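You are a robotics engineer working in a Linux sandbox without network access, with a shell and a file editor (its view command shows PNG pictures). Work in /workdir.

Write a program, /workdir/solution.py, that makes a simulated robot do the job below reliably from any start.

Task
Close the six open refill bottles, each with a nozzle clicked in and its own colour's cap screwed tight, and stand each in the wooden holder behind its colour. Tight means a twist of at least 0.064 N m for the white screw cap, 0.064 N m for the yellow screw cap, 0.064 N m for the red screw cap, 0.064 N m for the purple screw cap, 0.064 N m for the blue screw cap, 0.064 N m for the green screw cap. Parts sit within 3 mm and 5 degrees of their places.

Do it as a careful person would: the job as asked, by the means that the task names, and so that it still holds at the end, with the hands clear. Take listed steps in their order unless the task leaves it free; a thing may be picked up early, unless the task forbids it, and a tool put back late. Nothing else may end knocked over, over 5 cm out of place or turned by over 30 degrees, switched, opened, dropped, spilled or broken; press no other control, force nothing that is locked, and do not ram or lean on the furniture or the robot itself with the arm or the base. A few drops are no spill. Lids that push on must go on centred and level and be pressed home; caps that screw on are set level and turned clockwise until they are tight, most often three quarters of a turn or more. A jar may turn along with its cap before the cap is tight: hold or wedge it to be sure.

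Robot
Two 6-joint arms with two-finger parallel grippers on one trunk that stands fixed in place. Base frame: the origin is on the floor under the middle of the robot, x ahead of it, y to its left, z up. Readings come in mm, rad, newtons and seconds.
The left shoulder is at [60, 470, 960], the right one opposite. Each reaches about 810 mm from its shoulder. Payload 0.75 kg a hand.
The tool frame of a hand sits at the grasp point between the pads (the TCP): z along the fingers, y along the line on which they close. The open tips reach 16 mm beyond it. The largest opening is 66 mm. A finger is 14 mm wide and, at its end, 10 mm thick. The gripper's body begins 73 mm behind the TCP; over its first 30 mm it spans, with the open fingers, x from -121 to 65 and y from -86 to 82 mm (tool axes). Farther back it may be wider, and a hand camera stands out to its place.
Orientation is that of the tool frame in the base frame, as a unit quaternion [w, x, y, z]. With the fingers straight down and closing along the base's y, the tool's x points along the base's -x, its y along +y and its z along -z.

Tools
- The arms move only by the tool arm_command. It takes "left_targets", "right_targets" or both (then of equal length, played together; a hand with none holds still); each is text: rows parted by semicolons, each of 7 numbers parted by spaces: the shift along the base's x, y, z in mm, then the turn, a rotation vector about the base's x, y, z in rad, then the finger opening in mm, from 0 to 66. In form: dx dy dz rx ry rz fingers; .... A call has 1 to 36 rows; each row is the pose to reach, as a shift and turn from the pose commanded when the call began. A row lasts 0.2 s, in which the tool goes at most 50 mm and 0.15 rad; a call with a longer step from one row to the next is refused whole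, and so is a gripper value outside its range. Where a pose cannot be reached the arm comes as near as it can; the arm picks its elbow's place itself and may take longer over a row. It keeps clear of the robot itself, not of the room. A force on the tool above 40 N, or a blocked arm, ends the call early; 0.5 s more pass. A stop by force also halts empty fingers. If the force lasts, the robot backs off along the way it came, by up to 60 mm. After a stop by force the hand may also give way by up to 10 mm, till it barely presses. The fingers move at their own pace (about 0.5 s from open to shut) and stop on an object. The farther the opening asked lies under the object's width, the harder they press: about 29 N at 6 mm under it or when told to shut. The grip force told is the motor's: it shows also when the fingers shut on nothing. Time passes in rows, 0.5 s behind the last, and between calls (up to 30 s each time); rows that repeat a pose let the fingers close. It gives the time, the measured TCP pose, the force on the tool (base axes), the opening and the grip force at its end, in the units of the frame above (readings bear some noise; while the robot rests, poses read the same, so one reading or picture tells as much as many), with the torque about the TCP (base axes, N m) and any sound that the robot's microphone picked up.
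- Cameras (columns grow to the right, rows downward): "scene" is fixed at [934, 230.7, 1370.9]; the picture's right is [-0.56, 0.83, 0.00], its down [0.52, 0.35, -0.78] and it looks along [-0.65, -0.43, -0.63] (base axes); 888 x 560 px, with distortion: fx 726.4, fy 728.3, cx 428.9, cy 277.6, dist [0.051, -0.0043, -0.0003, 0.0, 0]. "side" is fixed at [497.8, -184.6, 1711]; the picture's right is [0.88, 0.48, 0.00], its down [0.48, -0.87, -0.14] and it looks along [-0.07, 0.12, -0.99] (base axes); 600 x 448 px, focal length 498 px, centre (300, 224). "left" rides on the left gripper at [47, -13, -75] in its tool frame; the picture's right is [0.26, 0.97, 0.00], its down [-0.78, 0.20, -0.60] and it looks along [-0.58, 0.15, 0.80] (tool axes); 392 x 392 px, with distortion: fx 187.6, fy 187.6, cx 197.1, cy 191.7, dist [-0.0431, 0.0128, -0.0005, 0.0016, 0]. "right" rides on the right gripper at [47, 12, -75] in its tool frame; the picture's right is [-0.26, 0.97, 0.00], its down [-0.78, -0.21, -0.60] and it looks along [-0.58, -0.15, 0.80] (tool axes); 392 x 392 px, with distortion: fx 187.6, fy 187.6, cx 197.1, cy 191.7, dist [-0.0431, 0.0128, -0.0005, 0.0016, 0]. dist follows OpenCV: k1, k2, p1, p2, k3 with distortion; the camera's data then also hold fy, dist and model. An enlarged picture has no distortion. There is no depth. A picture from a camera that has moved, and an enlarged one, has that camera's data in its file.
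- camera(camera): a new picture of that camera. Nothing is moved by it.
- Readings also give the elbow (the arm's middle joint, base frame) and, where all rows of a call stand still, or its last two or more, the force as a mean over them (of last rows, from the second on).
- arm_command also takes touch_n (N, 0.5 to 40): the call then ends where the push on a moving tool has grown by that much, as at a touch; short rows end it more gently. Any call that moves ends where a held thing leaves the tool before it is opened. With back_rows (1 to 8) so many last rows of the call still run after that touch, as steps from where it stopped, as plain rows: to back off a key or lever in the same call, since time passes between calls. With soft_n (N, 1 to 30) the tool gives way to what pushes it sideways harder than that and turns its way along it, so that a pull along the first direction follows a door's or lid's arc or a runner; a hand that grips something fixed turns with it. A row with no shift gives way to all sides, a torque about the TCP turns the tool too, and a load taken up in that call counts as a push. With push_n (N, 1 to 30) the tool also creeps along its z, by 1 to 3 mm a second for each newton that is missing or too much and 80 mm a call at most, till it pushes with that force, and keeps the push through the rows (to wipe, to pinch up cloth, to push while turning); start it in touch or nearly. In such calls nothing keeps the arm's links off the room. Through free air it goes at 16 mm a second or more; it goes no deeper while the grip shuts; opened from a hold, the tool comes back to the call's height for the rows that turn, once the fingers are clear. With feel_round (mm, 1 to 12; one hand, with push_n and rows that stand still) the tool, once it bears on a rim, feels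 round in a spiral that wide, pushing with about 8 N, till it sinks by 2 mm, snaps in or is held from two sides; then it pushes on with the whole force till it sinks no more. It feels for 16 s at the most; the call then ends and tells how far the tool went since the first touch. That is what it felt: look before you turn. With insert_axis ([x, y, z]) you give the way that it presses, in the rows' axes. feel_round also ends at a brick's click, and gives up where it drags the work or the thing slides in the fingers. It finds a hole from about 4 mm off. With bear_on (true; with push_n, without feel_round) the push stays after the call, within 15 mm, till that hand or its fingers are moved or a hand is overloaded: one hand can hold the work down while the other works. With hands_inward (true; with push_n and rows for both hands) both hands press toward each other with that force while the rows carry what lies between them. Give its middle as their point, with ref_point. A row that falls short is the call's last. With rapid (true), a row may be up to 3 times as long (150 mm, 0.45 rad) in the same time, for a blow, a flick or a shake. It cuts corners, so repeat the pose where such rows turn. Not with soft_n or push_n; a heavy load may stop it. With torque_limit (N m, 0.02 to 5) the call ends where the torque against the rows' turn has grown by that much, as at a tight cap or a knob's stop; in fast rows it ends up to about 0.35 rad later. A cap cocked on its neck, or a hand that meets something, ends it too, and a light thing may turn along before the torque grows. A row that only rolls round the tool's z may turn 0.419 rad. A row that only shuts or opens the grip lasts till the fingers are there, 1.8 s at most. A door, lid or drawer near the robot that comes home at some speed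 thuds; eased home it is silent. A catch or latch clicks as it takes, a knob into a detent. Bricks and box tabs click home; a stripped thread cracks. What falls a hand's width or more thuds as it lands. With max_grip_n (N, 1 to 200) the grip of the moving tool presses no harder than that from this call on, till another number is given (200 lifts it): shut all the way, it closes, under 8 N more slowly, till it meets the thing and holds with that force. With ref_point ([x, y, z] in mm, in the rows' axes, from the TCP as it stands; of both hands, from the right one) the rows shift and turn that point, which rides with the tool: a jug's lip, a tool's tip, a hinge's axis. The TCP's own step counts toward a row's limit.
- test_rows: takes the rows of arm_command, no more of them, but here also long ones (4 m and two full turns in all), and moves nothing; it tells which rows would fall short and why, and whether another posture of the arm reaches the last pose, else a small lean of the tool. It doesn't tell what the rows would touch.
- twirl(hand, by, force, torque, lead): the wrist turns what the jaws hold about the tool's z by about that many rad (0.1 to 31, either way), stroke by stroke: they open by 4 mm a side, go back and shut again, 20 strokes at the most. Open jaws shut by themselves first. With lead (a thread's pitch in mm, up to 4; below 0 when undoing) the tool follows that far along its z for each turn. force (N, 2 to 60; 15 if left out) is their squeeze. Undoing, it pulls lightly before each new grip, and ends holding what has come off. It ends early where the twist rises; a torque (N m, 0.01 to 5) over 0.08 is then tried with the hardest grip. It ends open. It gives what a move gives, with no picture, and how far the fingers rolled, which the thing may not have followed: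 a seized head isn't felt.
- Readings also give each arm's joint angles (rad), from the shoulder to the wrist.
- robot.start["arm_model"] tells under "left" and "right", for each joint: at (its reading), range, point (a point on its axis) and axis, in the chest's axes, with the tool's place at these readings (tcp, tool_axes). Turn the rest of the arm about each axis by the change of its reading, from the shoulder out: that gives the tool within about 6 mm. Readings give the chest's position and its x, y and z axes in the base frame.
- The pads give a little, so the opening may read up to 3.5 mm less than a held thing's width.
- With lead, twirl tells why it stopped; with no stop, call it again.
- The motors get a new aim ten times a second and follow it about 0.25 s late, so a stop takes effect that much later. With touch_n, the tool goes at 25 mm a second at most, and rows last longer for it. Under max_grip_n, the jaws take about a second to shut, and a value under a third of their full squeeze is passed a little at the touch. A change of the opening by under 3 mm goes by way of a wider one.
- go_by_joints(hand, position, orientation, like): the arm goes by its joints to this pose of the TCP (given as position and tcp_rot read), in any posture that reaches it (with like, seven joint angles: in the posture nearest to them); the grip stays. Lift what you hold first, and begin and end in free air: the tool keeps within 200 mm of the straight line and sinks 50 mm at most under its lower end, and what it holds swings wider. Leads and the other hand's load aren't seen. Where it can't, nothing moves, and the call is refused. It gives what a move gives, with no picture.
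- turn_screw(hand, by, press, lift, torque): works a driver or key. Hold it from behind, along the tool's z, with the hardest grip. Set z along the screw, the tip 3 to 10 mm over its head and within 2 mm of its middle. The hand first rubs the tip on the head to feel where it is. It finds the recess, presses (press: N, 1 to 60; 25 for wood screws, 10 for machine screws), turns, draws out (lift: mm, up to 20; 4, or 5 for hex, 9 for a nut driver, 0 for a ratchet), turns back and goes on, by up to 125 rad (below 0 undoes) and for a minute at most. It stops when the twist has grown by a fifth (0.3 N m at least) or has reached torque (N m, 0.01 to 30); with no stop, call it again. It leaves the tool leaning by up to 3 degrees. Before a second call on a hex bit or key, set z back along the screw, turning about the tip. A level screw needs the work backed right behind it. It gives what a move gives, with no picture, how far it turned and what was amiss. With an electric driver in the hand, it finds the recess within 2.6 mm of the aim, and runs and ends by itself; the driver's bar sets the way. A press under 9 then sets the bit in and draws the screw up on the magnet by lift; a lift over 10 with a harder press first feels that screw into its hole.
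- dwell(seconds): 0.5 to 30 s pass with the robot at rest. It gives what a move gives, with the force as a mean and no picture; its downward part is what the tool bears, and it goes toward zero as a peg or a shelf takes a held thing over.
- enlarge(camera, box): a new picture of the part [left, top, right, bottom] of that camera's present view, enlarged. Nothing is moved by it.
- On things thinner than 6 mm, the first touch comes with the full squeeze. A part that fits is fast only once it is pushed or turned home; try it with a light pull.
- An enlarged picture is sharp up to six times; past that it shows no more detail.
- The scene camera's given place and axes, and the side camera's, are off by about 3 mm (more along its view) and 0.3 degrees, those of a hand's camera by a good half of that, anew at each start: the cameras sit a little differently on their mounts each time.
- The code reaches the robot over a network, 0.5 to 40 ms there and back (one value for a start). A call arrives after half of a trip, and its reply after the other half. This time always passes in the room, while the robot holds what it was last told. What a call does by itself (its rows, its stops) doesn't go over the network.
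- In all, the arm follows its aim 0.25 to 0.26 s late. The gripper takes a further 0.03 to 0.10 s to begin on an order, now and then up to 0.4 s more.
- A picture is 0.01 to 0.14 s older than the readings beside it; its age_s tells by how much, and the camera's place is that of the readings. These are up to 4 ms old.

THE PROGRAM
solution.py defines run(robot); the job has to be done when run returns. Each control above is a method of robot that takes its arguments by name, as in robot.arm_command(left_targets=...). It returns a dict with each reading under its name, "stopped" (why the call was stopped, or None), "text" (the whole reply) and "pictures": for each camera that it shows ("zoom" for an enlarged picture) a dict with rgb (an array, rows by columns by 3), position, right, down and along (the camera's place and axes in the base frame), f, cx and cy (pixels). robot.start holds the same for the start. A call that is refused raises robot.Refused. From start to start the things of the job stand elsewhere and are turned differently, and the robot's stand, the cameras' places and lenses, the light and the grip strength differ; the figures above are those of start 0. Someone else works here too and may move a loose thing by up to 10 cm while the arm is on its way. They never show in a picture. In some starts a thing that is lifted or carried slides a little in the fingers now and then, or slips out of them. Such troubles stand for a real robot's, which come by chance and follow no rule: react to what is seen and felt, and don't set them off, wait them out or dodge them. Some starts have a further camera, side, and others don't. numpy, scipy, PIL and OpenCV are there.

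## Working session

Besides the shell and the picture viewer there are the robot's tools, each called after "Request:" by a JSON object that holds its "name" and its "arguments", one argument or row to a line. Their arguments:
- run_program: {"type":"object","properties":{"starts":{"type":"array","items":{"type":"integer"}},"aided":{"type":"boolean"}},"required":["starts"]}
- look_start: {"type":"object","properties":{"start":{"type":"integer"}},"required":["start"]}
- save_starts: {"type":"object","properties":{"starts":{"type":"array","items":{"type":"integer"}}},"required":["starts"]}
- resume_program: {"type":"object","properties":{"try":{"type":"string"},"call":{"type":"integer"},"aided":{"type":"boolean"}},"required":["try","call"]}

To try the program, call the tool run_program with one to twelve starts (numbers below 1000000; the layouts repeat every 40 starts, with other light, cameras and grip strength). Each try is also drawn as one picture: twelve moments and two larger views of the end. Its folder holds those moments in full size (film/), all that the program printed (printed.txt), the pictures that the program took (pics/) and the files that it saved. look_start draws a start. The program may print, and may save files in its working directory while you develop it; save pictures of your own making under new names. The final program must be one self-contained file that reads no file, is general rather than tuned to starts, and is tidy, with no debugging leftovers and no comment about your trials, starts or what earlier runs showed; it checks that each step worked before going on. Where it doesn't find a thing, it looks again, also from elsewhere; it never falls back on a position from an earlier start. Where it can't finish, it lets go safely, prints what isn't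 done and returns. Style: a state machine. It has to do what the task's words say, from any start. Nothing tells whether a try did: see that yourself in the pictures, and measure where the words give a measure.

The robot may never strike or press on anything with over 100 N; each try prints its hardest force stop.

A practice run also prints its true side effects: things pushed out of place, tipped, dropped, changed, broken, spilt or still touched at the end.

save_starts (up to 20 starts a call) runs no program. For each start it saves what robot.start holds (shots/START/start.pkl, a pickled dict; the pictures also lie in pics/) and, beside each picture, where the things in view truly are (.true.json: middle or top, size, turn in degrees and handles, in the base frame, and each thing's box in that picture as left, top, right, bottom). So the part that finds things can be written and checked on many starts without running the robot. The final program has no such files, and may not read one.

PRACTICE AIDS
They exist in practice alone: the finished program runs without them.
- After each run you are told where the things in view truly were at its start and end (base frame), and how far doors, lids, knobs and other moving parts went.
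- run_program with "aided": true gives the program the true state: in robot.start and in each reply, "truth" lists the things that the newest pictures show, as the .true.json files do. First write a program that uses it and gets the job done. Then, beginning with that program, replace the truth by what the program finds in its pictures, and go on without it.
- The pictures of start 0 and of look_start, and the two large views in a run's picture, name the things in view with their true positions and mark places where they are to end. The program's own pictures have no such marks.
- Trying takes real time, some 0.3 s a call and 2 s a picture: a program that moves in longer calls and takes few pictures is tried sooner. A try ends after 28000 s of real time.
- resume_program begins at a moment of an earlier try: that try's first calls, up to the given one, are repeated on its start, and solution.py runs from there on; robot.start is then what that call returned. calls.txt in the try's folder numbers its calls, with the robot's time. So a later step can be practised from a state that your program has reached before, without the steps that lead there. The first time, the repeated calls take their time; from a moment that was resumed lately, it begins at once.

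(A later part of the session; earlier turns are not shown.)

```bash
cd /workdir; cat src/p1_geometry.py src/p2_shapes.py src/p3_belief.py
```

```text
import collections
import contextlib
import itertools

import cv2
import numpy as np
from scipy.optimize import linear_sum_assignment
from scipy.spatial import ConvexHull
from scipy.spatial.transform import Rotation

# ---------------------------------------------------------------------------
# Geometry. Lengths are in mm, angles in rad; a pose is (position, axes).
# ---------------------------------------------------------------------------

X, Y, Z = np.eye(3)
DOWN = np.diag([-1.0, 1.0, -1.0])
TABLE = 750.0


def unit(v):
    return v / np.maximum(np.linalg.norm(v, axis=-1, keepdims=True), 1e-12)


def norm(v):
    return np.linalg.norm(v, axis=-1)


def turn(vector):
    """Rotation matrix of a rotation vector."""
    return cv2.Rodrigues(np.array(vector, float))[0]


def turn_of(axes):
    """Rotation vector of a rotation matrix."""
    return Rotation.from_matrix(axes).as_rotvec()


def swing(start, end):
    """The least rotation that takes one direction to another."""
    normal = np.cross(start, end)
    if norm(normal) < 1e-9:
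        normal = np.cross(start, [0.6, 0.8, 0.1]) * 1e-9
    return turn(unit(normal) * np.arctan2(norm(normal), start @ end))


def compose(outer, inner):
    return outer[0] + (outer[1] @ inner[0][..., None])[..., 0], outer[1] @ inner[1]


def invert(pose):
    return -pose[1].T @ pose[0], pose[1].T


def place(pose, points):
    return points @ pose[1].T + pose[0]


def gap(pose, origin):
    """Shift and turn that lead from origin to pose."""
    return np.r_[pose[0] - origin[0], turn_of(pose[1] @ origin[1].T)]


def shifted(pose, shift):
    return pose[0] + shift, pose[1]


def corners(xs, ys, zs):
    return np.array(list(itertools.product(xs, ys, zs)), float)


class Block:
    """A convex body, given by its corners."""

    def __init__(self, points):
        self.points = np.array(points, float)
        self.middle = self.points.mean(0)
        self.extent = norm(self.points - self.middle).max()
        self.planes = np.unique(ConvexHull(self.points).equations.round(5), axis=0)

    def distance(self, points):
        return (points @ self.planes[:, :3].T + self.planes[:, 3]).max(-1)

    def hides(self, points, eye, margin):
        """Which of the points does the body, grown by margin, hide from the eye?"""
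        near = self.planes[:, :3] @ eye + self.planes[:, 3] - margin
        rate = (points - eye) @ self.planes[:, :3].T
        cross = -near / np.where(abs(rate) < 1e-9, 1e-9, rate)
        enter = np.where(rate < 0, cross, 0).max(-1)
        return enter < np.where(rate < 0, 1, cross).min(-1).clip(max=1)


# ---------------------------------------------------------------------------
# The robot's build. Joint angles of the left arm are mirrored to the right's.
# ---------------------------------------------------------------------------

SIDES = ("left", "right")
SHOULDER = {"left": np.array([60.0, 470.0, 960.0]), "right": np.array([60.0, -470.0, 960.0])}
JOINT_SIGN = {"left": np.array([-1, 1, 1, -1, 1, -1]), "right": np.ones(6)}
JOINT_AXES = (Z, Y, Y, Z, Y, Z)
LINKS = np.array([[0, 0, 0], [59.55, 0, 300], [0, 0, 300], [0, 0, 0], [0, 0, 0], [0, 0, 199.7]])
JOINT_LOW = np.array([-3.05, -1.81, 0.28, -2.2, 0.12, -3.05])
JOINT_HIGH = np.array([3.05, 1.3, 3.1, 2.2, 2.2, 3.05])
MASSES = ((1, 0.8, (20, 0, 210)), (2, 0.8, (0, 0, 120)), (3, 0.41, (0, 0, -50)),
          (4, 0.115, (0, 0, 45)), (5, 0.6, (-12, 0, 95)))
OPEN = 66.0

BLADE = Block([[8.5, 0, 15], [-1.7, 0, 15], [8.5, 2, 15], [-1.7, 2, 15],
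               [19, 5.5, -39], [19, 24, -39], [-21, 5.5, -39], [-21, 24, -39]])
KNUCKLE = Block([[19, 5.5, -38], [19, 25, -38], [-21, 5.5, -38], [-21, 25, -38],
                 [26, 6.5, -48], [26, 28, -48], [-28, 6.5, -54], [-28, 28, -54],
                 [26, 7, -58], [26, 28, -58], [-19, 8, -73], [-19, 28, -73],
                 [19, 8, -68], [19, 28, -68]])
PALM = (Block(corners((-30, 30), (-86, 86), (-103, -73))),
        Block(corners((-121, -30), (-35, 35), (-150, -80))),
        Block(corners((-35, 35), (-45, 45), (-230, -103))))
LENS = Block(corners((30, 66), (-31, 31), (-103, -70)))
UPPER_ARM = Block(corners((-35, 75), (-45, 45), (-40, 330)))
FOREARM = Block(corners((-30, 30), (-45, 45), (-30, 330)))
BASE = Block(corners((-300, 182), (-620, 620), (765, 835)))


def chain(side, joints):
    """Poses of the six links, and of the tool."""
    poses, point, axes = [], SHOULDER[side], np.eye(3)
    for angle, axis, link in zip(joints, JOINT_AXES, LINKS):
        axes = axes @ turn(axis * angle)
        poses.append((point, axes))
        point = point + axes @ link
    return poses + [(point, axes)]


def forward(side, joints):
    return chain(side, joints)[-1]


def jacobian(side, joints):
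    """Shift and turn of the tool for each joint's turn."""
    *links, (tool, _) = chain(side, joints)
    axes = np.array([link[1] @ axis for link, axis in zip(links, JOINT_AXES)])
    return np.c_[np.cross(axes, tool - np.array([link[0] for link in links])), axes].T


def inverse(side, pose):
    """Joint angles for one or many tool poses, with the elbow up; NaN out of reach."""
    wrist = pose[0] - pose[1] @ LINKS[5] - SHOULDER[side]
    upper, fore = norm(LINKS[1]), norm(LINKS[2])
    kink = np.arctan2(LINKS[1, 0], LINKS[1, 2])
    cosine = (norm(wrist) ** 2 - upper ** 2 - fore ** 2) / (2 * upper * fore)
    bend = np.arccos(np.where(abs(cosine) > 1, np.nan, cosine))
    lean = (np.arctan2(norm(wrist[..., :2]), wrist[..., 2]) - kink
            - np.arctan2(fore * np.sin(bend), upper + fore * cosine))
    out, pitch = unit(wrist * [1, 1, 0]), (lean + bend + kink)[..., None]
    rest = np.stack([out * np.cos(pitch) - Z * np.sin(pitch), np.cross(Z, out),
                     out * np.sin(pitch) + Z * np.cos(pitch)], -2) @ pose[1]
    return np.stack([np.arctan2(out[..., 1], out[..., 0]), lean, bend + kink,
                     np.arctan2(rest[..., 1, 2], rest[..., 0, 2]), np.arccos(np.clip(rest[..., 2, 2], -1, 1)),
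                     np.arctan2(rest[..., 2, 1], -rest[..., 2, 0])], -1)


def gravity_torque(side, joints):
    links = chain(side, joints)
    torque = np.zeros(6)
    for index, mass, centre in MASSES:
        point = place(links[index], np.array(centre, float))
        for joint in range(1, index + 1):
            origin, axes = links[joint]
            axis, lever = axes @ JOINT_AXES[joint], point - origin
            torque[joint] += 9.81e-3 * mass * (lever[0] * axis[1] - lever[1] * axis[0])
    return torque


def finger_parts(opening):
    """The fingers' bodies, each with its (mirrored) pose in the tool frame."""
    return [(block, (Y * sign * opening / 2, np.diag([1.0, sign, 1.0])))
            for sign in (-1, 1) for block in (BLADE, KNUCKLE)]


def hand_parts(opening):
    return finger_parts(opening) + [(block, (np.zeros(3), np.eye(3))) for block in PALM]


# ---------------------------------------------------------------------------
# The shapes of the job's things. Each stands on its origin, z up.
# ---------------------------------------------------------------------------

class Lathe:
    """A solid of revolution: (radius, height) pairs from foot to top.

    Rings are further edges seen from above; slant is how far its top dips when it lies.
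    """

    def __init__(self, profile, rings=(), slant=0.0):
        self.profile = np.array(profile, float)
        self.rings, self.slant = rings, slant
        self.radius, self.top = self.profile.max(0)
        self.middle = Z * (self.profile[0, 1] + self.top) / 2
        self.extent = np.hypot(self.radius, self.top - self.middle[2])
        self.heights = np.maximum.accumulate(self.profile[:, 1]) + np.arange(len(profile)) * 1e-6

    def radius_at(self, height):
        return np.interp(height, self.heights, self.profile[:, 0], 0, 0)

    def lying(self, heading):
        """The pose in which it lies on the table, with its middle over the origin."""
        axes = turn(Z * heading) @ turn(Y * (np.pi / 2 + self.slant))
        height = (self.profile @ [np.cos(self.slant), np.sin(self.slant)]).max()
        return Z * (TABLE + height) - axes @ self.middle * [1, 1, 0], axes

    def hides(self, points, eye, margin=-0.25):
        """Which of the points does the solid, grown by margin, hide from the eye?"""
        rays = unit(eye - points)
        nearest = ((self.middle - points) * rays).sum(1)
        steps = (nearest[:, None] + np.linspace(-1, 1, 48) * self.extent).clip(min=0.8)
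        probes = points[:, None] + rays[:, None] * steps[..., None]
        height = probes[..., 2]
        within = np.hypot(probes[..., 0], probes[..., 1]) < self.radius_at(height) + margin
        return (within & (height > self.heights[0] + 0.25) & (height < self.top - 0.25)).any(1)

    def outline(self, eye, step):
        """Points, tangents and outward normals of the edges that the eye sees."""
        profile, away, bearing = self.profile, norm(eye[:2]) + 1e-6, np.arctan2(eye[1], eye[0])
        runs = np.diff(profile, axis=0)
        along = unit(runs)
        normals = np.c_[along[:, 1], -along[:, 0]]
        rows = []

        def add(at, angles, tangent, normal):
            rows.append(np.column_stack(np.broadcast_arrays(at[0], at[1], angles, *tangent, *normal)))

        def circle(radius):
            count = max(8, int(2 * np.pi * radius / step))
            return (np.arange(count) + 0.5) * 2 * np.pi / count

        for i, (radius, height) in enumerate(profile[:-1]):
            if normals[i, 0] > 1e-3:
                cosine = (radius - normals[i, 1] * (eye[2] - height) / normals[i, 0]) / away
                if abs(cosine) < 1:
                    count = max(1, round(norm(runs[i]) / step))
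                    at = profile[i] + np.outer((np.arange(count) + 0.5) / count, runs[i])
                    for sign in (-1, 1):
                        add(at.T, sign * np.arccos(cosine), (*along[i], 0), normals[i])
            if i and along[i - 1] @ normals[i] > 0:
                angles = circle(radius)
                facing = [n[0] * (away * np.cos(angles) - radius) + n[1] * (eye[2] - height) > 0
                          for n in normals[i - 1:i + 1]]
                add(profile[i], angles[facing[0] != facing[1]], (0, 0, 1), normals[i - 1] + normals[i])
        for ring in self.rings:
            if eye[2] > ring[1]:
                add(ring, circle(ring[0]), (0, 0, 1), (-1, 0))
        radius, height, angle, out, up, around, normal_out, normal_up = np.concatenate(rows).T
        radial = np.c_[np.cos(angle + bearing), np.sin(angle + bearing), 0 * angle]
        points = radial * radius[:, None] + np.outer(height, Z)
        tangents = radial * out[:, None] + np.outer(up, Z) + np.cross(Z, radial) * around[:, None]
        normals = radial * normal_out[:, None] + np.outer(normal_up, Z)
        seen = ~self.hides(points, eye)
        return points[seen], tangents[seen], normals[seen]

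    def balls(self):
        """Centres and radii of balls that fill the solid, for clearance checks."""
        heights = np.arange(self.heights[0] + 2, self.top, 3.0)
        radii = np.minimum(self.radius_at(heights), self.top - heights + 1)
        return np.outer(heights, Z), radii


class Rack:
    """The holder: x points from its labels to its holes, y along it."""
    half = np.array([27.0, 138.0, 0.0])
    top = 24.0
    floor = 6.0
    holes = np.c_[np.full(6, 6.0), (np.arange(6) - 2.5) * 45, np.full(6, 24.0)]
    hole_radius = 16.2
    labels = holes - X * 25.1
    label_half = np.array([5.6, 15.0, 0.0])
    middle = Z * 12
    extent = 142.0
    block = Block(corners((-27, 27), (-138, 138), (0, 24)))

    def hides(self, points, eye, margin=-0.25):
        return self.block.hides(points, eye, margin)

    def outline(self, eye, step):
        """Points, tangents and normals of the rims of the top, the labels and the holes."""
        rows = []
        for centre, half in [(Z * self.top, self.half)] + [(at, self.label_half) for at in self.labels]:
            for normal, tangent in ((X, Y), (-X, Y), (Y, X), (-Y, X)):
                length = half @ tangent - 1.5
                for run in np.linspace(-length, length, max(2, int(length / step))):
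                    rows.append([centre + normal * half + tangent * run, tangent, normal])
        for angle in np.linspace(0, 2 * np.pi, max(12, int(80 / step)), endpoint=False):
            radial = np.array([np.cos(angle), np.sin(angle), 0])
            rows += [[hole + radial * self.hole_radius, np.cross(Z, radial), -radial] for hole in self.holes]
        return np.array(rows).transpose(1, 0, 2)

    def balls(self):
        centres = corners(np.linspace(-23, 23, 7), np.linspace(-134, 134, 35), (20,))
        return centres, np.full(len(centres), 4.5)


BODY = [[0, 0], [12, 0], [13.4, 0.7], [14, 2], [14, 49.3], [13.4, 52.5], [11, 54.9], [8, 55.9], [7.45, 56.5]]
NECK = [[7.45, 70]]
PLUG = [[0, 0], [4.4, 0], [5.5, 2.5], [5.5, 7.9]]
SPOUT = [[7.3, 7.9], [7.3, 9.4], [6.0, 9.5], [6.0, 18.2], [2.45, 22.5], [1.3, 30.8], [0, 30.8]]
SHELL = [[12.3, 0], [13.3, 1.2], [13.2, 5], [12.7, 5.5], [12.3, 22], [11.2, 24.5], [6.9, 30],
         [6.2, 36], [4.9, 39], [0, 40.3]]
MOUTH = 70.0
NOZZLE_SEAT = MOUTH - PLUG[-1][1]
CAP_REST, CAP_SEAT, PITCH = 62.0, 56.0, 3.0
NOZZLE_FOOT = TABLE + 5.4


def raised(profile, height):
    return [[radius, z + height] for radius, z in profile]


BOTTLE = Lathe(BODY + NECK + [[0, MOUTH]], rings=[(5.6, MOUTH), BODY[-1]])
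NOZZLE = Lathe(PLUG + SPOUT, slant=0.14)
RACKED_NOZZLE = Lathe([[0, PLUG[-1][1]]] + SPOUT)
CAP = Lathe([[0, 0]] + SHELL, slant=0.05)
PLUGGED_BOTTLE = Lathe(BODY + NECK + raised(SPOUT[1:], NOZZLE_SEAT), rings=[BODY[-1]])
CLOSED_BOTTLE = Lathe(BODY[:-1] + raised(SHELL, CAP_SEAT))
HOLDER = Rack()


# ---------------------------------------------------------------------------
# What is known of the world: one Kalman filter over the arms' reading errors,
# the cameras' mounts and the poses of the things, fed by outlines in pictures.
# ---------------------------------------------------------------------------

class Belief:
    """The filter's mean and covariance, handed out in slices."""

    def __init__(self):
        self.mean, self.cov = np.zeros(0), np.zeros((0, 0))

    def claim(self, count):
        start = len(self.mean)
        self.mean, self.cov = np.pad(self.mean, (0, count)), np.pad(self.cov, (0, count))
        return slice(start, start + count)

    def restart(self, part, sigma):
        self.mean[part] = self.cov[part] = self.cov[:, part] = 0
        self.loosen(part, sigma)

    def loosen(self, part, sigma):
        self.cov[part, part] += np.diag(np.square(sigma))

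    def copy(self):
        return self.mean.copy(), self.cov.copy()

    def restore(self, copy):
        self.mean, self.cov = (array.copy() for array in copy)

    def fade(self, part, sigma, keep):
        self.mean[part] *= keep
        self.cov[part] *= keep
        self.cov[:, part] *= keep
        self.loosen(part, np.multiply(sigma, np.sqrt(1 - keep ** 2)))


def spread(shift, angle):
    return np.r_[np.broadcast_to(shift, 3), np.broadcast_to(angle, 3)]


def carried(slope, lever):
    """The slope of a pose, carried over to a point that is fixed to it."""
    return np.r_[slope[:3] + np.cross(slope[3:].T, lever).T, slope[3:]]


class Frame:
    """An uncertain pose, in the base frame or riding on a parent."""

    def __init__(self, belief, pose, sigma, parent=None):
        self.belief, self.part = belief, belief.claim(6)
        self.restart(pose, sigma, parent)

    def restart(self, pose, sigma, parent=None):
        self.origin, self.parent = pose, parent
        self.belief.restart(self.part, sigma)

    def local(self):
        error = self.belief.mean[self.part]
        return self.origin[0] + error[:3], turn(error[3:]) @ self.origin[1]

    def pose(self):
        return compose(self.parent.pose(), self.local()) if self.parent else self.local()

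    def slope(self):
        """How the pose in the base frame changes with the filter's state."""
        slope, axes = np.zeros((6, len(self.belief.mean))), np.eye(3)
        if self.parent:
            axes = self.parent.pose()[1]
            slope = carried(self.parent.slope(), axes @ self.local()[0])
        slope[:, self.part] = np.kron(np.eye(2), axes)
        return slope

    def hand_over(self, parent, sigma):
        """From now on ride on another parent (None: rest in the room)."""
        belief, pose, slope = self.belief, self.pose(), self.slope()
        if parent:
            outer = parent.pose()
            slope = np.kron(np.eye(2), outer[1].T) @ (slope - carried(parent.slope(), pose[0] - outer[0]))
            pose = compose(invert(outer), pose)
        cross = slope @ belief.cov
        belief.cov[self.part], belief.cov[:, self.part] = cross, cross.T
        belief.cov[self.part, self.part] = cross @ slope.T
        belief.mean[self.part] = 0
        belief.loosen(self.part, sigma)
        self.origin, self.parent = pose, parent


class Thing(Frame):
    """A part of the job: placed once it has been found, and seen until pictures lack it."""

    def __init__(self, belief, kind, colour, shape):
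        super().__init__(belief, (np.zeros(3), np.eye(3)), np.zeros(6))
        self.kind, self.colour, self.shape = kind, colour, shape
        self.placed = self.seen = self.shaky = self.clicked = False
        self.witnesses, self.misses = [], 0

    def __str__(self):
        return self.kind if self.kind in ("nozzle", "holder") else f"{self.colour} {self.kind}"

    def middle(self):
        return place(self.pose(), self.shape.middle)

    def whole(self):
        """Its shape with nothing of it sunk in the tray."""
        return NOZZLE if self.shape is RACKED_NOZZLE else self.shape

    def lean(self):
        return np.arccos(np.clip(self.pose()[1][2, 2], -1, 1))

    def lies(self):
        return self.lean() > 0.7

    def held(self):
        return isinstance(self.parent, Arm)

    def play(self):
        """How far it may have been nudged, or have slid in the fingers; only a shaky hold lets it swing."""
        if self.held() and self.shaky:
            return spread([2.5, 0.2, 2.5], [0.01, 0.07, 0.01])
        if self.held():
            return spread(0.3 + 2.2 * abs(self.local()[1][:, 2]), [0.005, 0.015, 0.005])
        if self.parent:
            return spread([1.5, 1.5, 0.5] if self.kind == "bottle" else [0.3, 0.3, 1.5], [0.02, 0.02, 0])
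        if self.lies():
            return spread(3, [0.08, 0.08, 0.15])
        return spread([3, 3, 0], [0, 0, 0.015 * (self.kind == "holder")])

    def turn_up(self, pose, sigma):
        """It has been found anew, by itself on the bench."""
        self.restart(pose, sigma)
        self.placed = self.seen = True
        self.witnesses, self.misses = [], 0

    def loosen(self, sigma):
        self.belief.loosen(self.part, sigma)

    def unsettle(self, camera, guess=None):
        """It is not quite where a camera should see it; only a hand's own camera sees a slide for sure."""
        if guess:
            self.belief.mean[self.part] = gap(guess, self.origin)
        if self.held() and camera is not self.parent.camera:
            self.belief.loosen(self.parent.slack, 2.5 * SLACK)
            self.loosen(0.4 * self.play())
        else:
            self.loosen(self.play())

    def confirm(self, eye):
        """A picture from this place shows it where it is thought to be."""
        self.seen, self.misses = True, 0
        if all(unit(eye - self.middle()) @ way < 0.96 for way in self.witnesses):
            self.witnesses.append(unit(eye - self.middle()))

    def miss(self):
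        """A picture that should show it does not."""
        self.misses += 1
        self.seen &= self.misses < min(2, len(self.witnesses))
```

```bash
cd /workdir; cat src/p5_sight.py src/p6_find.py
```

```text
# ---------------------------------------------------------------------------
# The world as the program knows it, and how pictures keep that up to date.
# ---------------------------------------------------------------------------

ON_THREAD = spread([0.3, 0.3, 0.8], [0.02, 0.02, 0])


class World:
    def __init__(self, robot):
        self.robot, self.belief = robot, Belief()
        self.arms = {side: Arm(robot, side, self.belief) for side in SIDES}
        self.cameras = {side: arm.camera for side, arm in self.arms.items()}
        self.lenses = {}
        for name, picture in robot.start["pictures"].items():
            if name not in SIDES:
                self.cameras[name] = Frame(self.belief, camera_pose(picture), spread(3.5, 0.005))
            self.lenses[name] = View(picture, self.cameras[name])
        self.fixed = [name for name in self.cameras if name not in SIDES]
        self.holder = Thing(self.belief, "holder", None, HOLDER)
        self.bottles = {colour: Thing(self.belief, "bottle", colour, BOTTLE) for colour in COLOURS}
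        self.caps = {colour: Thing(self.belief, "cap", colour, CAP) for colour in COLOURS}
        nozzles = [Thing(self.belief, "nozzle", "white", RACKED_NOZZLE) for _ in COLOURS]
        self.things = [self.holder, *self.bottles.values(), *self.caps.values(), *nozzles]

    def placed(self):
        return [thing for thing in self.things if thing.placed]

    def riders(self, carrier, kind=None):
        return [thing for thing in self.things if thing.parent is carrier and kind in (None, thing.kind)]

    def held(self):
        return [thing for thing in self.things if thing.held()]

    def missing(self):
        """The things that have to be sought; what rides on another is first looked for with it."""
        return [thing for thing in self.things
                if not (thing.seen or thing.held()) and (not thing.parent or thing.parent.seen)]

    def plug(self, bottle):
        """The nozzle in a bottle is now one with it."""
        self.things.remove(self.riders(bottle)[0])
        bottle.shape = PLUGGED_BOTTLE

    def join(self, bottle):
        """The cap on a bottle is now one with it."""
        self.things.remove(self.caps[bottle.colour])
        bottle.shape = CLOSED_BOTTLE

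    def part(self, bottle):
        """A bottle's cap is a thing of its own again, to be screwed further."""
        cap, bottle.shape = self.caps[bottle.colour], PLUGGED_BOTTLE
        cap.restart((Z * (CAP_SEAT + 1.5), np.eye(3)), ON_THREAD * 2, bottle)
        cap.seen, cap.misses = True, 0
        self.things.append(cap)

    def picture(self, name, centre=None, radius=None):
        """A new view from a camera, whole or enlarged round a point; arms creep, so their readings are renewed."""
        if not any(arm.fresh for arm in self.arms.values()):
            reply = self.robot.dwell(seconds=0.5)
            for arm in self.arms.values():
                arm.read(reply)
        if centre is None:
            picture = self.robot.camera(camera=name)["pictures"][name]
        else:
            lens = self.lenses[name]
            lens.aim()
            half = lens.size * np.clip(radius * lens.scale(centre) / lens.size[1], 1 / 12, 0.49)
            middle = np.clip(lens.pixels(centre), half, lens.size - half)
            box = [round(value) for value in np.r_[middle - half, middle + half]]
            picture = self.robot.enlarge(camera=name, box=box)["pictures"]["zoom"]
        return View(picture, self.cameras[name])

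    def robot_screens(self, view):
        """The robot's blocks that a camera may see, with their poses and margins."""
        found = [(BASE, (np.zeros(3), np.eye(3)), 5.0)]
        for arm in self.arms.values():
            own = arm.camera is view.camera
            found += [(block, at, 1.0 if own else 3.0) for block, at in arm.bodies(fingers_only=own)]
        return [(block, at, margin) for block, at, margin in found
                if block.distance(place(invert(at), view.eye)) > margin]

    def screens(self, view, middle, extent, but=None):
        """Whatever may stand between a camera and a body."""
        found = [(other.shape, other.pose(), -0.25 if other is self.holder else 0.5)
                 for other in self.things if other.seen and other is not but]
        ray = unit(middle - view.eye)
        return [(shape, at, margin) for shape, at, margin in found + self.robot_screens(view)
                if norm(np.cross(place(at, shape.middle) - view.eye, ray)) < 1.3 * (shape.extent + extent)]

    def traces(self, view, things):
        view.aim()
        found = []
        for thing in things:
            middle, extent = thing.middle(), thing.shape.extent
            ahead = (middle - view.eye) @ view.axes[:, 2] > 0.5 * norm(middle - view.eye)
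            if ahead and view.contains(view.pixels(middle), -extent * view.scale(middle)):
                trace = Trace(view, thing, self.screens(view, middle, extent, thing))
                if len(trace.points) >= 8 and trace.share > 0.15:
                    found.append(trace)
        return found

    def adjust(self, prior, findings, blur=0.15):
        """One step of the iterated filter; returns the covariance that it would leave."""
        belief, count = self.belief, len(prior)
        matrix, vector = np.zeros((count, count)), np.zeros(count)
        for trace, offsets, weights in findings:
            more_matrix, more_vector = trace.evidence(offsets, weights, blur)
            matrix, vector = matrix + more_matrix, vector + more_vector
        cov = np.linalg.solve(np.eye(count) + belief.cov @ matrix, belief.cov)
        belief.mean[:] = prior + cov @ (vector + matrix @ (belief.mean - prior))
        return (cov + cov.T) / 2

    def observe(self, view, things=None):
        """Fit the things' outlines to a view; returns each trace with how well it fits."""
        prior, cov = self.belief.mean.copy(), self.belief.cov
        things = things or self.placed()
        traces = self.traces(view, things)
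        firm = [trace for trace in traces if trace.thing.seen]
        if len(firm) > 2 and np.median([trace.doubt(cov) for trace in firm]) > 4:
            cov = self.adjust(prior, common_leads(firm, cov), blur=2.0)
            traces = self.traces(view, things)
        for _ in range(2):
            if any(trace.doubt(cov) > 1.2 * trace.coarse for trace in traces):
                leads = [lead for trace in traces for lead in own_lead(trace, cov)]
                cov = self.adjust(prior, leads, blur=0.8)
                traces = self.traces(view, things)
        fits = {}
        for reach in (4, 3, 3, 2, 2):
            view.aim()
            findings = []
            for trace in traces:
                reach_here = reach * trace.coarse
                offsets, strength = view.edges(trace.pixels(), trace.normals, reach_here)
                weights = np.minimum(strength / 40, 1) / (1 + (offsets / (0.3 * reach_here)) ** 2)
                fits[trace] = trace.agreement((abs(offsets) < 0.9 * trace.coarse) & (strength > 12))
                if reach == 2:
                    fits[trace] *= ramp(trace.scores((trace.pixels() - trace.spots)[None])[0], 0.1, 0.25)
                if reach > 2 or fits[trace] > GOOD_FIT:
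                    findings.append((trace, offsets, weights / trace.coarse ** 2))
            cov = self.adjust(prior, findings)
        self.belief.cov = cov
        view.aim()
        return fits

    def reconsider(self, view, prior, fits):
        """Try whether the things that fit badly have been nudged or have slid; returns the fits that hold."""
        slides = {trace.thing: trace.slid() for trace, fit in fits.items()
                  if trace.thing.parent is view.camera.parent and trace.thing.held() and fit < FINE_FIT + 0.08}
        strays = {trace.thing: max(FINE_FIT - 0.08 * trace.thing.held(), fit + 0.14) for trace, fit in fits.items()
                  if slides.get(trace.thing) or trace.strayed(fit)}
        settled = self.belief.copy()
        while strays:
            self.belief.restore(prior)
            for thing in strays:
                thing.unsettle(view.camera, slides.get(thing))
            again = self.observe(view)
            proven = [trace.thing for trace, fit in again.items() if fit > strays.get(trace.thing, 1)]
            if len(proven) == len(strays):
                return again
            strays = {thing: strays[thing] for thing in proven}
        self.belief.restore(settled)
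        return fits

    def study(self, view):
        """Learn from a view where things are, and whether they are still there; returns those that it shows."""
        prior, shown = self.belief.copy(), set()
        fits = self.reconsider(view, prior, self.observe(view))
        for arm in self.arms.values():
            arm.fresh = False
        for trace, fit in fits.items():
            if fit > GOOD_FIT:
                trace.thing.confirm(view.eye)
                shown.add(trace.thing)
            elif fit < POOR_FIT and trace.share > 0.6 and trace.scale > 0.6:
                trace.thing.miss()
        return shown

    def study_closely(self, names, things, radius):
        """Study enlarged pictures from those of the cameras that have some of the things in sight."""
        centre = np.mean([thing.middle() for thing in things], 0)
        views = [self.picture(name, centre, radius) for name in names if self.traces(self.lenses[name], things)]
        return set().union(*map(self.study, views))


def lead(trace, shift, score):
    """A coarse finding: the outline as a whole lies this many pixels off."""
    count = len(trace.points)
    return [(trace, trace.normals @ shift, np.full(count, 4 * score / count / trace.coarse ** 2))] * (score > 0.25)


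def own_lead(trace, cov):
    """Seek an outline as far from its place as the doubt allows."""
    doubt = max(trace.doubt(cov), trace.coarse)
    shifts = lattice(3.5 * doubt, max(trace.coarse, doubt / 6)).reshape(-1, 2)
    scores = trace.scores(shifts[:, None])
    best = np.argmax(scores - 0.012 * (norm(shifts) / doubt) ** 2)
    return lead(trace, shifts[best], float(scores[best]))


def common_leads(traces, cov):
    """Seek many outlines that are all off by about the same shift."""
    reach = 3.5 * np.median([trace.doubt(cov) for trace in traces])
    grid = lattice(reach, max(1.5, reach / 40))
    shifts, slack = grid.reshape(-1, 2), len(grid) // 12 * 2 + 3
    maps = [trace.scores(shifts[:, None]).clip(min=0).reshape(grid.shape[:2]) for trace in traces]
    votes = sum(cv2.dilate(scores ** 2, np.ones((slack, slack))) * (0.3 if trace.colour == "white" else 1)
                for trace, scores in zip(traces, maps))
    near = abs(shifts - shifts[cv2.GaussianBlur(votes, (0, 0), 1).argmax()]).max(1) < reach * slack / len(grid)
    leads = []
    for trace, scores in zip(traces, maps):
        best = np.argmax(scores.ravel() * near)
        leads += lead(trace, shifts[best], float(scores.ravel()[best]))
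    return leads


# ---------------------------------------------------------------------------
# Finding things whose place is not known.
# ---------------------------------------------------------------------------

BENCH = np.dstack(np.meshgrid(np.arange(200, 800, 2.0), np.arange(-520, 520, 2.0), indexing="ij"))


def bench_points(height):
    return np.dstack([BENCH, np.full(BENCH.shape[:2], float(height))])


def peaks(scores, spacing, least, most):
    """Indices of the highest local maxima of a map."""
    scores = scores.astype(np.float32)
    found = np.argwhere((scores >= cv2.dilate(scores, np.ones((spacing, spacing)))) & (scores > least))
    return sorted(map(tuple, found), key=lambda index: -scores[index])[:most]


def find_holder(world, view):
    """Score and pose of the likeliest row of six round holes."""
    points = bench_points(TABLE + HOLDER.top)
    pixels = view.pixels(points)
    inside = view.contains(pixels)
    if not inside.any():
        return 0, None
    scale = view.scale(points[inside].mean(0))
    field = view.probe("grain", pixels, scale)
    along_x, along_y = np.gradient(pixels, axis=(0, 1))
    radius, rings = HOLDER.hole_radius / 2, 0
    for angle in np.linspace(0, 2 * np.pi, 24, endpoint=False):
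        u, v = unit(along_y * np.cos(angle) - along_x * np.sin(angle)).transpose(2, 0, 1)
        match = (field[..., 0] * (v * v - u * u) - field[..., 1] * 2 * u * v) * inside
        rings = rings + moved(match, radius * np.cos(angle), radius * np.sin(angle)) / 24
    rings, found = cv2.dilate(rings, np.ones((2, 2))), []
    for yaw in np.arange(-np.pi / 2, np.pi / 2, 0.025):
        row = sum(moved(rings, -run * np.sin(yaw) / 2, run * np.cos(yaw) / 2) for run in HOLDER.holes[:, 1])
        found.append((row.max(), yaw, points.reshape(-1, 3)[row.argmax()] - Z * HOLDER.top))
    _, yaw, middle = max(found, key=lambda entry: entry[0])
    poses = [(middle - turn(Z * angle) @ X * HOLDER.holes[0, 0], turn(Z * angle))
             for half in (0, np.pi) for angle in yaw + half + np.linspace(-0.03, 0.03, 5)]
    screens = world.screens(view, middle, HOLDER.extent, world.holder)
    outlines = [Outline(view, HOLDER, None, pose, screens, 4.0) for pose in poses]
    return max([outline.slide(5) for outline in outlines if outline.share > 0.5],
               key=lambda entry: entry[0], default=(0, None))


def moved(image, rows, columns):
    """The image as seen from this far down and to the right."""
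    shift = np.array([[1, 0, -columns], [0, 1, -rows]], float)
    return cv2.warpAffine(image.astype(np.float32), shift, image.shape[::-1])


def taken(world, view):
    """A mask of the pixels that belong to the robot or to things already seen."""
    mask = np.zeros(view.size[::-1], np.float32)
    for thing in world.things:
        if thing.seen and (thing.middle() - view.eye) @ view.axes[:, 2] > 30:
            centres, radii = thing.shape.balls()
            for pixel, radius in zip(view.pixels(place(thing.pose(), centres)), radii * view.scale(thing.middle())):
                cv2.circle(mask, (round(pixel[0]), round(pixel[1])), round(radius), 1, -1)
    for block, at, _ in world.robot_screens(view):
        points = place(at, block.points)
        if ((points - view.eye) @ view.axes[:, 2]).mean() > 0:
            cv2.fillConvexPoly(mask, cv2.convexHull(view.pixels(points).clip(-9000, 9000).astype(np.int32)), 1)
    return mask


def standing(shape):
    """The shape and pose, over the origin, that a thing has on the bench or in the tray."""
    return [(RACKED_NOZZLE, (Z * NOZZLE_FOOT, np.eye(3))) if shape is NOZZLE else (shape, (Z * TABLE, np.eye(3)))]


def fallen(shape):
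    return [(shape, shape.lying(heading)) for heading in np.linspace(0, 2 * np.pi, 20, endpoint=False)]


def candidates(view, options, allowed, mask):
    """Scores, poses and shapes of the places where one of the stances suits the edges."""
    shape, pose = options[0]
    points = bench_points(place(pose, shape.middle)[2])
    pixels = view.pixels(points)
    allowed = allowed & view.contains(pixels) & (sample(mask, pixels) < 0.5)
    if not allowed.any():
        return []
    busy = norm(view.probe("grain", pixels, view.scale(points[allowed].mean(0)))) * (1 - sample(mask, pixels))
    allowed &= cv2.GaussianBlur(busy, (0, 0), shape.radius / 2) > 0.1
    scores = np.zeros((len(options), *allowed.shape))
    for row, column in np.unique(np.argwhere(allowed) // 30, axis=0) * 30:
        cells = np.argwhere(allowed[row:row + 30, column:column + 30]) + (row, column)
        spots = BENCH[tuple(cells.T)]
        for layer, (shape, pose) in zip(scores, options):
            outline = Outline(view, shape, None, shifted(pose, np.r_[spots.mean(0), 0]))
            if outline.share > 0.5:
                layer[tuple(cells.T)] = outline.level_scores(spots - spots.mean(0))
    found = []
    for index in peaks(scores.max(0), 5, 0.25, 30):
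        shape, pose = options[scores[(slice(None), *index)].argmax()]
        outlines = [Outline(view, shape, None, compose((np.r_[BENCH[index], 0], turn(Z * spin)), pose))
                    for spin in ((-0.1, 0, 0.1) if len(options) > 1 else (0,))]
        if all(outline.share > 0.5 for outline in outlines):
            found.append((*max((outline.slide(3) for outline in outlines), key=lambda entry: entry[0]), shape))
    return found


def overlaps(shape, pose, other):
    centres, radii = shape.balls()
    other_centres, other_radii = other.shape.balls()
    distances = norm(place(pose, centres)[:, None] - place(other.pose(), other_centres))
    return (distances - radii[:, None] - other_radii).min() < -2


def find_parts(world, view, missing, allowed, lying):
    """Look for the bottles, caps and nozzles that are missing; returns those found."""
    mask, offers, found = taken(world, view), [], []
    guises = {thing: [thing.whole()] + [CLOSED_BOTTLE] * len(world.riders(thing, "cap")) for thing in missing}
    for shape in dict.fromkeys(sum(guises.values(), [])):
        for options in (standing(shape), fallen(shape))[:1 + lying]:
            offers += [(*offer, shape) for offer in candidates(view, options, allowed, mask)]
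    for _, pose, shape, whole in sorted(offers, key=lambda offer: -offer[0] * offer[2].extent ** 0.3):
        if any(other.seen and overlaps(shape, pose, other) for other in world.things):
            continue
        outline = Outline(view, shape, None, pose, world.screens(view, place(pose, shape.middle), shape.extent))
        inner = outline.spots - outline.normals * 2 * outline.scale
        if outline.share < 0.5 or sample(mask, inner[None]).mean() > 0.5:
            continue
        colour = max(COLOURS, key=outline.likeness)
        alike = [thing for thing in missing if whole in guises[thing] and thing.colour == colour and not thing.seen]
        if alike and outline.scores() * outline.likeness(colour) > (0.55 if colour == "white" else 0.45):
            thing = min(alike, key=lambda other: norm(other.pose()[0] - pose[0]))
            thing.shape = shape if whole is NOZZLE else thing.shape
            upright = spread([6, 6, 2.5 if whole is NOZZLE else 0.1], 0)
            thing.turn_up(pose, upright if pose[1][2, 2] > 0.9 else spread([6, 6, 1], [0.04, 0.04, 0.15]))
            found.append(thing)
            mask = taken(world, view)
    return found


def bareness(world, view):
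    """Where a view shows the bench at all, and where it shows it bare."""
    points = bench_points(TABLE)
    pixels = view.pixels(points)
    ahead = (points - view.eye) @ view.axes[:, 2] > 0.5 * norm(points - view.eye)
    shown = ahead & view.contains(pixels) & (sample(cv2.dilate(taken(world, view), np.ones((7, 7))), pixels) < 0.5)
    if not shown.any():
        return shown, shown
    rgb = view.probe("rgb", pixels, view.scale(points[shown].mean(0)))
    top = rgb.max(2)
    grey = (top - rgb.min(2) < 0.22 * top + 6) & (top < 225)
    rough = norm(rgb - cv2.GaussianBlur(rgb, (0, 0), 2.5)) > 8 + 0.12 * top
    return shown, shown & grey & ~rough


def label_samples(world, view):
    """For each of the holder's labels, the sum of red, green and blue in a view, and the count."""
    pose, sums = world.holder.pose(), np.zeros((6, 4))
    patch = corners((-3, 0, 3), np.linspace(-11, 11, 7), (0,))
    for index, centre in enumerate(HOLDER.labels):
        points = place(pose, centre + patch)
        shown = view.contains(view.pixels(points))
        for screen, at, margin in world.screens(view, points.mean(0), 16, world.holder):
            shown &= ~screen.hides(place(invert(at), points), place(invert(at), view.eye), margin + 1)
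        if shown.sum() > 8:
            rgb = view.probe("rgb", view.pixels(points[shown])[None], view.scale(points[0]))[0]
            sums[index] = np.r_[np.median(rgb, 0), 1]
    return sums


def label_order(sums):
    """Which hole belongs to each colour: the match that best explains how the labels differ."""
    pure = np.array([np.cos(np.radians(hue - np.array([0, 120, 240]))) for hue, _ in HUES.values()] + [0 * Z])
    holes, colours = linear_sum_assignment(-(sums[:, :3] / np.maximum(sums[:, 3:], 1)) @ pure.T)
    return {COLOURS[colour]: hole for hole, colour in zip(holes, colours)}
```

```bash
cd /workdir; cat dev/hz.py; cat dev/st.py; ls runs | tail -30
```

```text
"""development harness: logs, checkpoints, replay"""
import sys,pickle,time,json,os,gzip,glob,traceback,copyreg
sys.path.insert(0,'/workdir/dev')
import sol
from sol import *
np.set_printoptions(precision=2,suppress=True,linewidth=220)
class Rec:
    def __init__(s,robot):
        s._r=robot; s.start=robot.start; s.Refused=robot.Refused; s.n=0; s.last=robot.start; s.f=open('log.pk','wb'); s.truth={}; s.note(robot.start)
    def note(s,r):
        if 'truth' in r: s.tr=r['truth']
    def __getattr__(s,n):
        f=getattr(s._r,n)
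        def g(**kw):
            s.n+=1
            try: r=f(**kw)
            except s.Refused as e:
                pickle.dump((s.n,n,kw,str(e)),s.f); s.f.flush(); T('REFUSED',e); raise
            q=dict(r)
            if 'pictures' in q: q['pictures']={k:{a:b for a,b in p.items() if a!='rgb'} for k,p in q['pictures'].items()}
            pickle.dump((s.n,n,kw,q),s.f); s.f.flush(); s.note(r)
            if 'clock' in r:
                s.last=r; x=extra(r)
                if x or r.get('stopped'): T('   !',s.n,r.get('stopped'),x)
            return r
        return g
def extra(r): return [l for l in r['text'].split('\n') if l.strip() and not l.startswith(('left_','right_','clock','chest')) and 'allow' not in l and not l.startswith('truth')][:3]
def calls(run):
    out={}
    with open(rundir(run)+'/log.pk','rb') as f:
        while True:
            try: c=pickle.load(f)
            except Exception: return out
            out[c[0]]=c
def rundir(run): return glob.glob('/workdir/runs/%03d_start%s'%(int(str(run).split('_')[0]),(str(run).split('_')+['*'])[1]))[0]
_FILES={}
def picfile(run,n):
    if run not in _FILES:
        fs=sorted((f for f in glob.glob(rundir(run)+'/pics/*.png') if int(os.path.basename(f).split('_')[0])),key=lambda f:int(os.path.basename(f).split('_')[0]))
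        ns=[k for k,c in calls(run).items() if c[1] in('camera','enlarge') and not isinstance(c[3],str)]
        _FILES[run]=dict(zip(ns[::-1],fs[::-1]))
    return _FILES[run][n]
def picture(run,c):
    r=dict(c[3]); r['pictures']={k:dict(p,rgb=cv2.imread(picfile(run,c[0]))[...,::-1].copy()) for k,p in r['pictures'].items()}
    return r
class Done(BaseException): pass
class Replay:
    class Refused(Exception): pass
    def __init__(s,run,stop=1e9): s.run=run; s.c=calls(run); s.n=0; s.stop=stop; s.last={'clock':0}; s.tr=[]
    def __getattr__(s,n):
        def g(**kw):
            if n=='dwell' and s.c.get(s.n+1,[0,0])[1]!='dwell':
                return next(s.c[k][3] for k in range(s.n,0,-1) if 'left_position' in s.c[k][3])
            s.n+=1
            if s.n>s.stop or s.n not in s.c: raise Done()
            c=s.c[s.n]
            if c[1]!=n: print('DIVERGED at',s.n,n,'logged',c[1]); raise Done()
            if isinstance(c[3],str): raise s.Refused(c[3])
            r=picture(s.run,c) if c[3].get('pictures') else c[3]
            if 'truth' in r: s.tr=r['truth']
            if 'clock' in r: s.last=r
            return r
        return g
def _bare(d): v=View.__new__(View); v.__dict__.update(d); return v
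class _P(pickle.Pickler):
    def persistent_id(s,o):
        if isinstance(o,(Rec,Replay)): return 'robot'
        if isinstance(o,(Lathe,Rack,Fitting)):
            for k,v in vars(sol).items():
                if v is o: return k
    def reducer_override(s,o):
        if isinstance(o,View): return _bare,({k:v for k,v in vars(o).items() if k not in('rgb','smooth','layers')},)
        return NotImplemented
class _U(pickle.Unpickler):
    def persistent_load(s,i): return s.robot if i=='robot' else getattr(sol,i)
def save(job,robot):
    os.makedirs('ck',exist_ok=True); p='ck/%04d.gz'%robot.n
    if not os.path.exists(p):
        with gzip.open(p,'wb',1) as f: _P(f).dump(job)
def load(run,n,robot):
    u=_U(gzip.open(rundir(run)+'/ck/%04d.gz'%n)); u.robot=robot; robot.n=n; job=u.load()
    for t in [*job.world.things,*job.world.caps.values()]:
        for k in ('shaky','clicked'): vars(t).setdefault(k,False)
    for a in job.world.arms.values(): vars(a).setdefault('reached',a.joints); vars(a).setdefault('fresh',True)
    return job
def cks(run): return sorted(int(os.path.basename(p)[:4]) for p in glob.glob(rundir(run)+'/ck/*.gz'))
OUT=[None]
def T(*a):
    if OUT[0]: print(*a,file=OUT[0],flush=True)
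def tag(t): return (t.colour[0]+t.kind[0].upper()) if t.kind in('bottle','cap') else t.kind[0].upper()
def true_of(robot,t):
    """true centre minus believed centre, true tilt, true yaw"""
    c=[x for x in getattr(robot,'tr',[]) if t.kind in x['name'].split()[-1] and (t.kind in('nozzle','holder') or x['name'].startswith(t.colour))]
    if not c: return None
    mid=place(t.pose(),Z*{'bottle':35,'cap':20.1,'nozzle':15.3,'holder':12}[t.kind])
    x=min(c,key=lambda x:norm(np.array(x['centre'])-mid)); return np.array(x['centre'])-mid,x['tilt'],x['yaw']
def err(robot,t):
    e=true_of(robot,t) if 'tr' in vars(robot) else None
    return '' if e is None or (t.kind=='nozzle' and norm(e[0])>25) else '%s:[%.1f %.1f %.1f]t%d/%.0f'%(tag(t),*e[0],e[1],np.degrees(t.lean()))
HOOK=[None]
def wrap(cls,name,before=None,after=None):
    f=getattr(cls,name)
    def g(s,*a,**k):
        if before: before(s,*a,**k)
        r=f(s,*a,**k)
        if after: after(s,r,*a,**k)
        return r
    g.__name__=name; setattr(cls,name,g)
def _obs(W,fits,view,things=None):
    cam=[k for k,c in W.cameras.items() if c is view.camera][0]
    T('    pic',W.robot.n,cam,'f%.0f'%view.focal[0],' '.join('%s%d%s'%(tag(t.thing),round(f*100),'' if t.share>.6 else '~') for t,f in fits.items()))
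    if HOOK[0]: HOOK[0](W,view,fits)
wrap(World,'observe',after=_obs)
wrap(Hands,'peer',after=lambda s,r,arm,things,*a:T('   peer',*[err(s.world.robot,t) for t in things],*(['local',t.local()[0],np.degrees(t.local()[1][:2,2])] if (t:=things[0]).parent else [])))
def _bear(s,r,arm,thing,point,sink,force=None,roll=0,**k): T('   bear',s.world.robot.n,'F',force,'off',thing.pose()[0]-point,'lean %.1f'%np.degrees(thing.lean()),'f',arm.force,'mz',arm.moment[2],'w',arm.width,'q5 %.2f'%arm.joints[5])
wrap(Hands,'bear',after=_bear)
def _settle(s,r,pose,tol,**k): g=gap(s.pose(),pose); T('   settle',s.robot.n,g[:3],np.degrees(g[3:]),'fz',s.force[2])
wrap(Arm,'settle',after=_settle)
wrap(Arm,'grip',after=lambda s,r,o,**k:T('   grip',s.robot.n,o,'w',s.width,s.squeeze))
wrap(Hands,'sink',after=lambda s,r,arm,thing,goal,mark,off:T('   sink',s.world.robot.n,mark,r,thing.pose()[0]-goal.origin(),'f',arm.force))
def _stroke(s,r,b,c):
    R=s.world.robot; a,k=(true_of(R,t) if 'tr' in vars(R) else None for t in(b,c))
    T('  stroke',r,'h %.2f'%c.local()[0][2],'rel yaw',(k[2]-a[2])%360 if a and k else None,'mz',np.array(MZ)); MZ.clear()
MZ=[]
wrap(Hands,'bear',after=lambda s,r,arm,thing,point,sink,force=None,roll=0:MZ.append(arm.moment[2]) if roll else None)
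wrap(Hands,'stroke',after=_stroke)
def _take(s,thing,st,*a): T('  take',thing,st.arm.side,'at',thing.pose()[0].round(),'tilt %.0f'%np.degrees(np.arccos(min(1,-st.pose[1][2,2]))),'q',st.arm.solve(st.pose),'cost %.1f'%st.cost)
wrap(Hands,'take',before=_take)
wrap(Hands,'put',before=lambda s,thing,goal:T('  put',thing,'to',goal.carrier,goal.origin().round()))
def report(job):
    R=job.robot; T('  world',' '.join((err(R,t) or tag(t))+('' if t.seen else '?')+'w%d'%len(t.witnesses) for t in job.world.things))
    for a in job.world.arms.values(): T('  arm',a.side,a.belief.mean[a.errors][:6]*1000,a.belief.mean[a.errors][6:9],'mount',a.belief.mean[a.camera.part][:3])
def drive(job,robot,until=None,ck=True):
    t0=time.time(); real=sol.__dict__.get('print',print)
    def both(*a): T('PRINT',*a); (print(robot.n,*a) if ck else None)
    sol.print=both
    try:
        while job.state:
            name=job.state.__name__
            if ck: save(job,robot)
            if until and until(job): break
            if name!='choose': T('== %d %s %s t=%.0f real=%.0f cpu=%.0f'%(robot.n,name,job.step,robot.last['clock'],time.time()-t0,time.process_time()))
            job.advance()
            if name in('survey','search'): report(job)
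    except Done: pass
    except Exception: T(traceback.format_exc()); raise
    T('END',robot.n,'real=%.0f cpu=%.0f'%(time.time()-t0,time.process_time()))
def make(resume=None,until=None,prep=None,blind=False):
    def run(robot):
        robot=Rec(robot); OUT[0]=open('trace.txt','w')
        if blind and not resume and int(robot.start['left_position'][0])%2:
            robot.start=dict(robot.start,pictures={k:v for k,v in robot.start['pictures'].items() if k!='side'})
        T('CAMS',list(robot.start.get('pictures',())))
        job=load(*resume,robot) if resume else Job(robot)
        if resume: job.state=getattr(job,job.state.__name__)
        if prep: prep(job)
        drive(job,robot,until)
    return run
def draw(W,view,s=2,fits=None):
    im=cv2.resize(view.rgb[...,::-1],None,fx=s,fy=s,interpolation=cv2.INTER_CUBIC)
    for t in (fits or {t:None for t in W.traces(view,W.placed())}):
        for u in t.pixels(): cv2.circle(im,tuple(np.round(((u+0.5)*s-0.5)*8).astype(int).tolist()),6,(255,0,255),-1,cv2.LINE_AA,3)
        if fits: cv2.putText(im,'%s%.0f'%(tag(t.thing),fits[t]*100),tuple((t.pixels().mean(0)*s).astype(int).tolist()),0,0.45,(0,255,255),1)
    cv2.putText(im,str(W.robot.n),(4,16),0,0.6,(0,0,255),2)
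    return im
def tile(ims,cols,out,scale=1):
    h=max(i.shape[0] for i in ims);w=max(i.shape[1] for i in ims);rows=(len(ims)+cols-1)//cols
    S=np.zeros((rows*h,cols*w,3),np.uint8)
    for k,i in enumerate(ims): S[k//cols*h:k//cols*h+i.shape[0],k%cols*w:k%cols*w+i.shape[1]]=i
    if scale!=1: S=cv2.resize(S,None,fx=scale,fy=scale,interpolation=cv2.INTER_AREA)
    cv2.imwrite(out,S,[cv2.IMWRITE_JPEG_QUALITY,90])
def replay(run,pics,verbose=False,height=560,cols=3):
    """draws the fits in the given pictures, replaying from the checkpoint before each"""
    ims=[]; OUT[0]=sys.stdout if verbose else None
    def hook(W,view,fits):
        if W.robot.n in want: shots[W.robot.n]=draw(W,view,height/view.size[1],fits)
    HOOK[0]=hook; groups={}; shots={}
    for p in pics: groups.setdefault(max(c for c in cks(run) if c<p),[]).append(p)
    for c,want in groups.items():
        R=Replay(run,max(want)); job=load(run,c,R); drive(job,R,ck=False)
    ims=[shots[k][:,max(0,(shots[k].shape[1]-height)//2):][:,:height] if len(shots)>2 else shots[k] for k in sorted(shots)]
    if ims: tile(ims,min(cols,len(ims)),'/workdir/view/a.jpg')
    return job
if __name__=='__main__':
    replay(sys.argv[1],[int(a) for a in sys.argv[2:] if a.isdigit()],'-v' in sys.argv,900 if '-b' in sys.argv else 520)
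import sys,glob,re
for d in sorted(glob.glob('/workdir/runs/%s_*'%sys.argv[1])):
    L=open(d+'/trace.txt').read().split('\n'); out=[]; cur={}; sq=None
    for l in L:
        if l.startswith('==') and ' screw ' in l: col=l.split("'")[1]
        if l.startswith('   grip') and ' 0 w' in l: sq=l.split()[-1]
        m=re.match(r'  stroke (\w+) h ([\d.]+) rel yaw (\S+) mz \[(.*)\]',l)
        if m: cur.setdefault(col,[]).append((m[1],float(m[2]),m[3],[round(float(x)*100) for x in m[4].split()]))
    print(d[-12:],'squeeze',sq)
    for c,v in cur.items():
        ys=[float(x[2]) for x in v if x[2]!='None']
        print('  ',c[:3],[x[1] for x in v],[int((a-b)%360) for a,b in zip(ys,ys[1:])],' | '.join(' '.join(map(str,x[3])) for x in v[2:]),v[-1][0])
019_start2
020_start0
021_start0
022_start0
023_start0
024_start0
025_start0
026_start0
027_start0
028_start0
029_start0
029_start1
029_start2
029_start3
030_start3
031_start42
031_start44
031_start45
031_start46
031_start47
031_start56
031_start57
031_start58
031_start61
031_start65
031_start72
031_start76
032_start45
033_start45
034_start72
```

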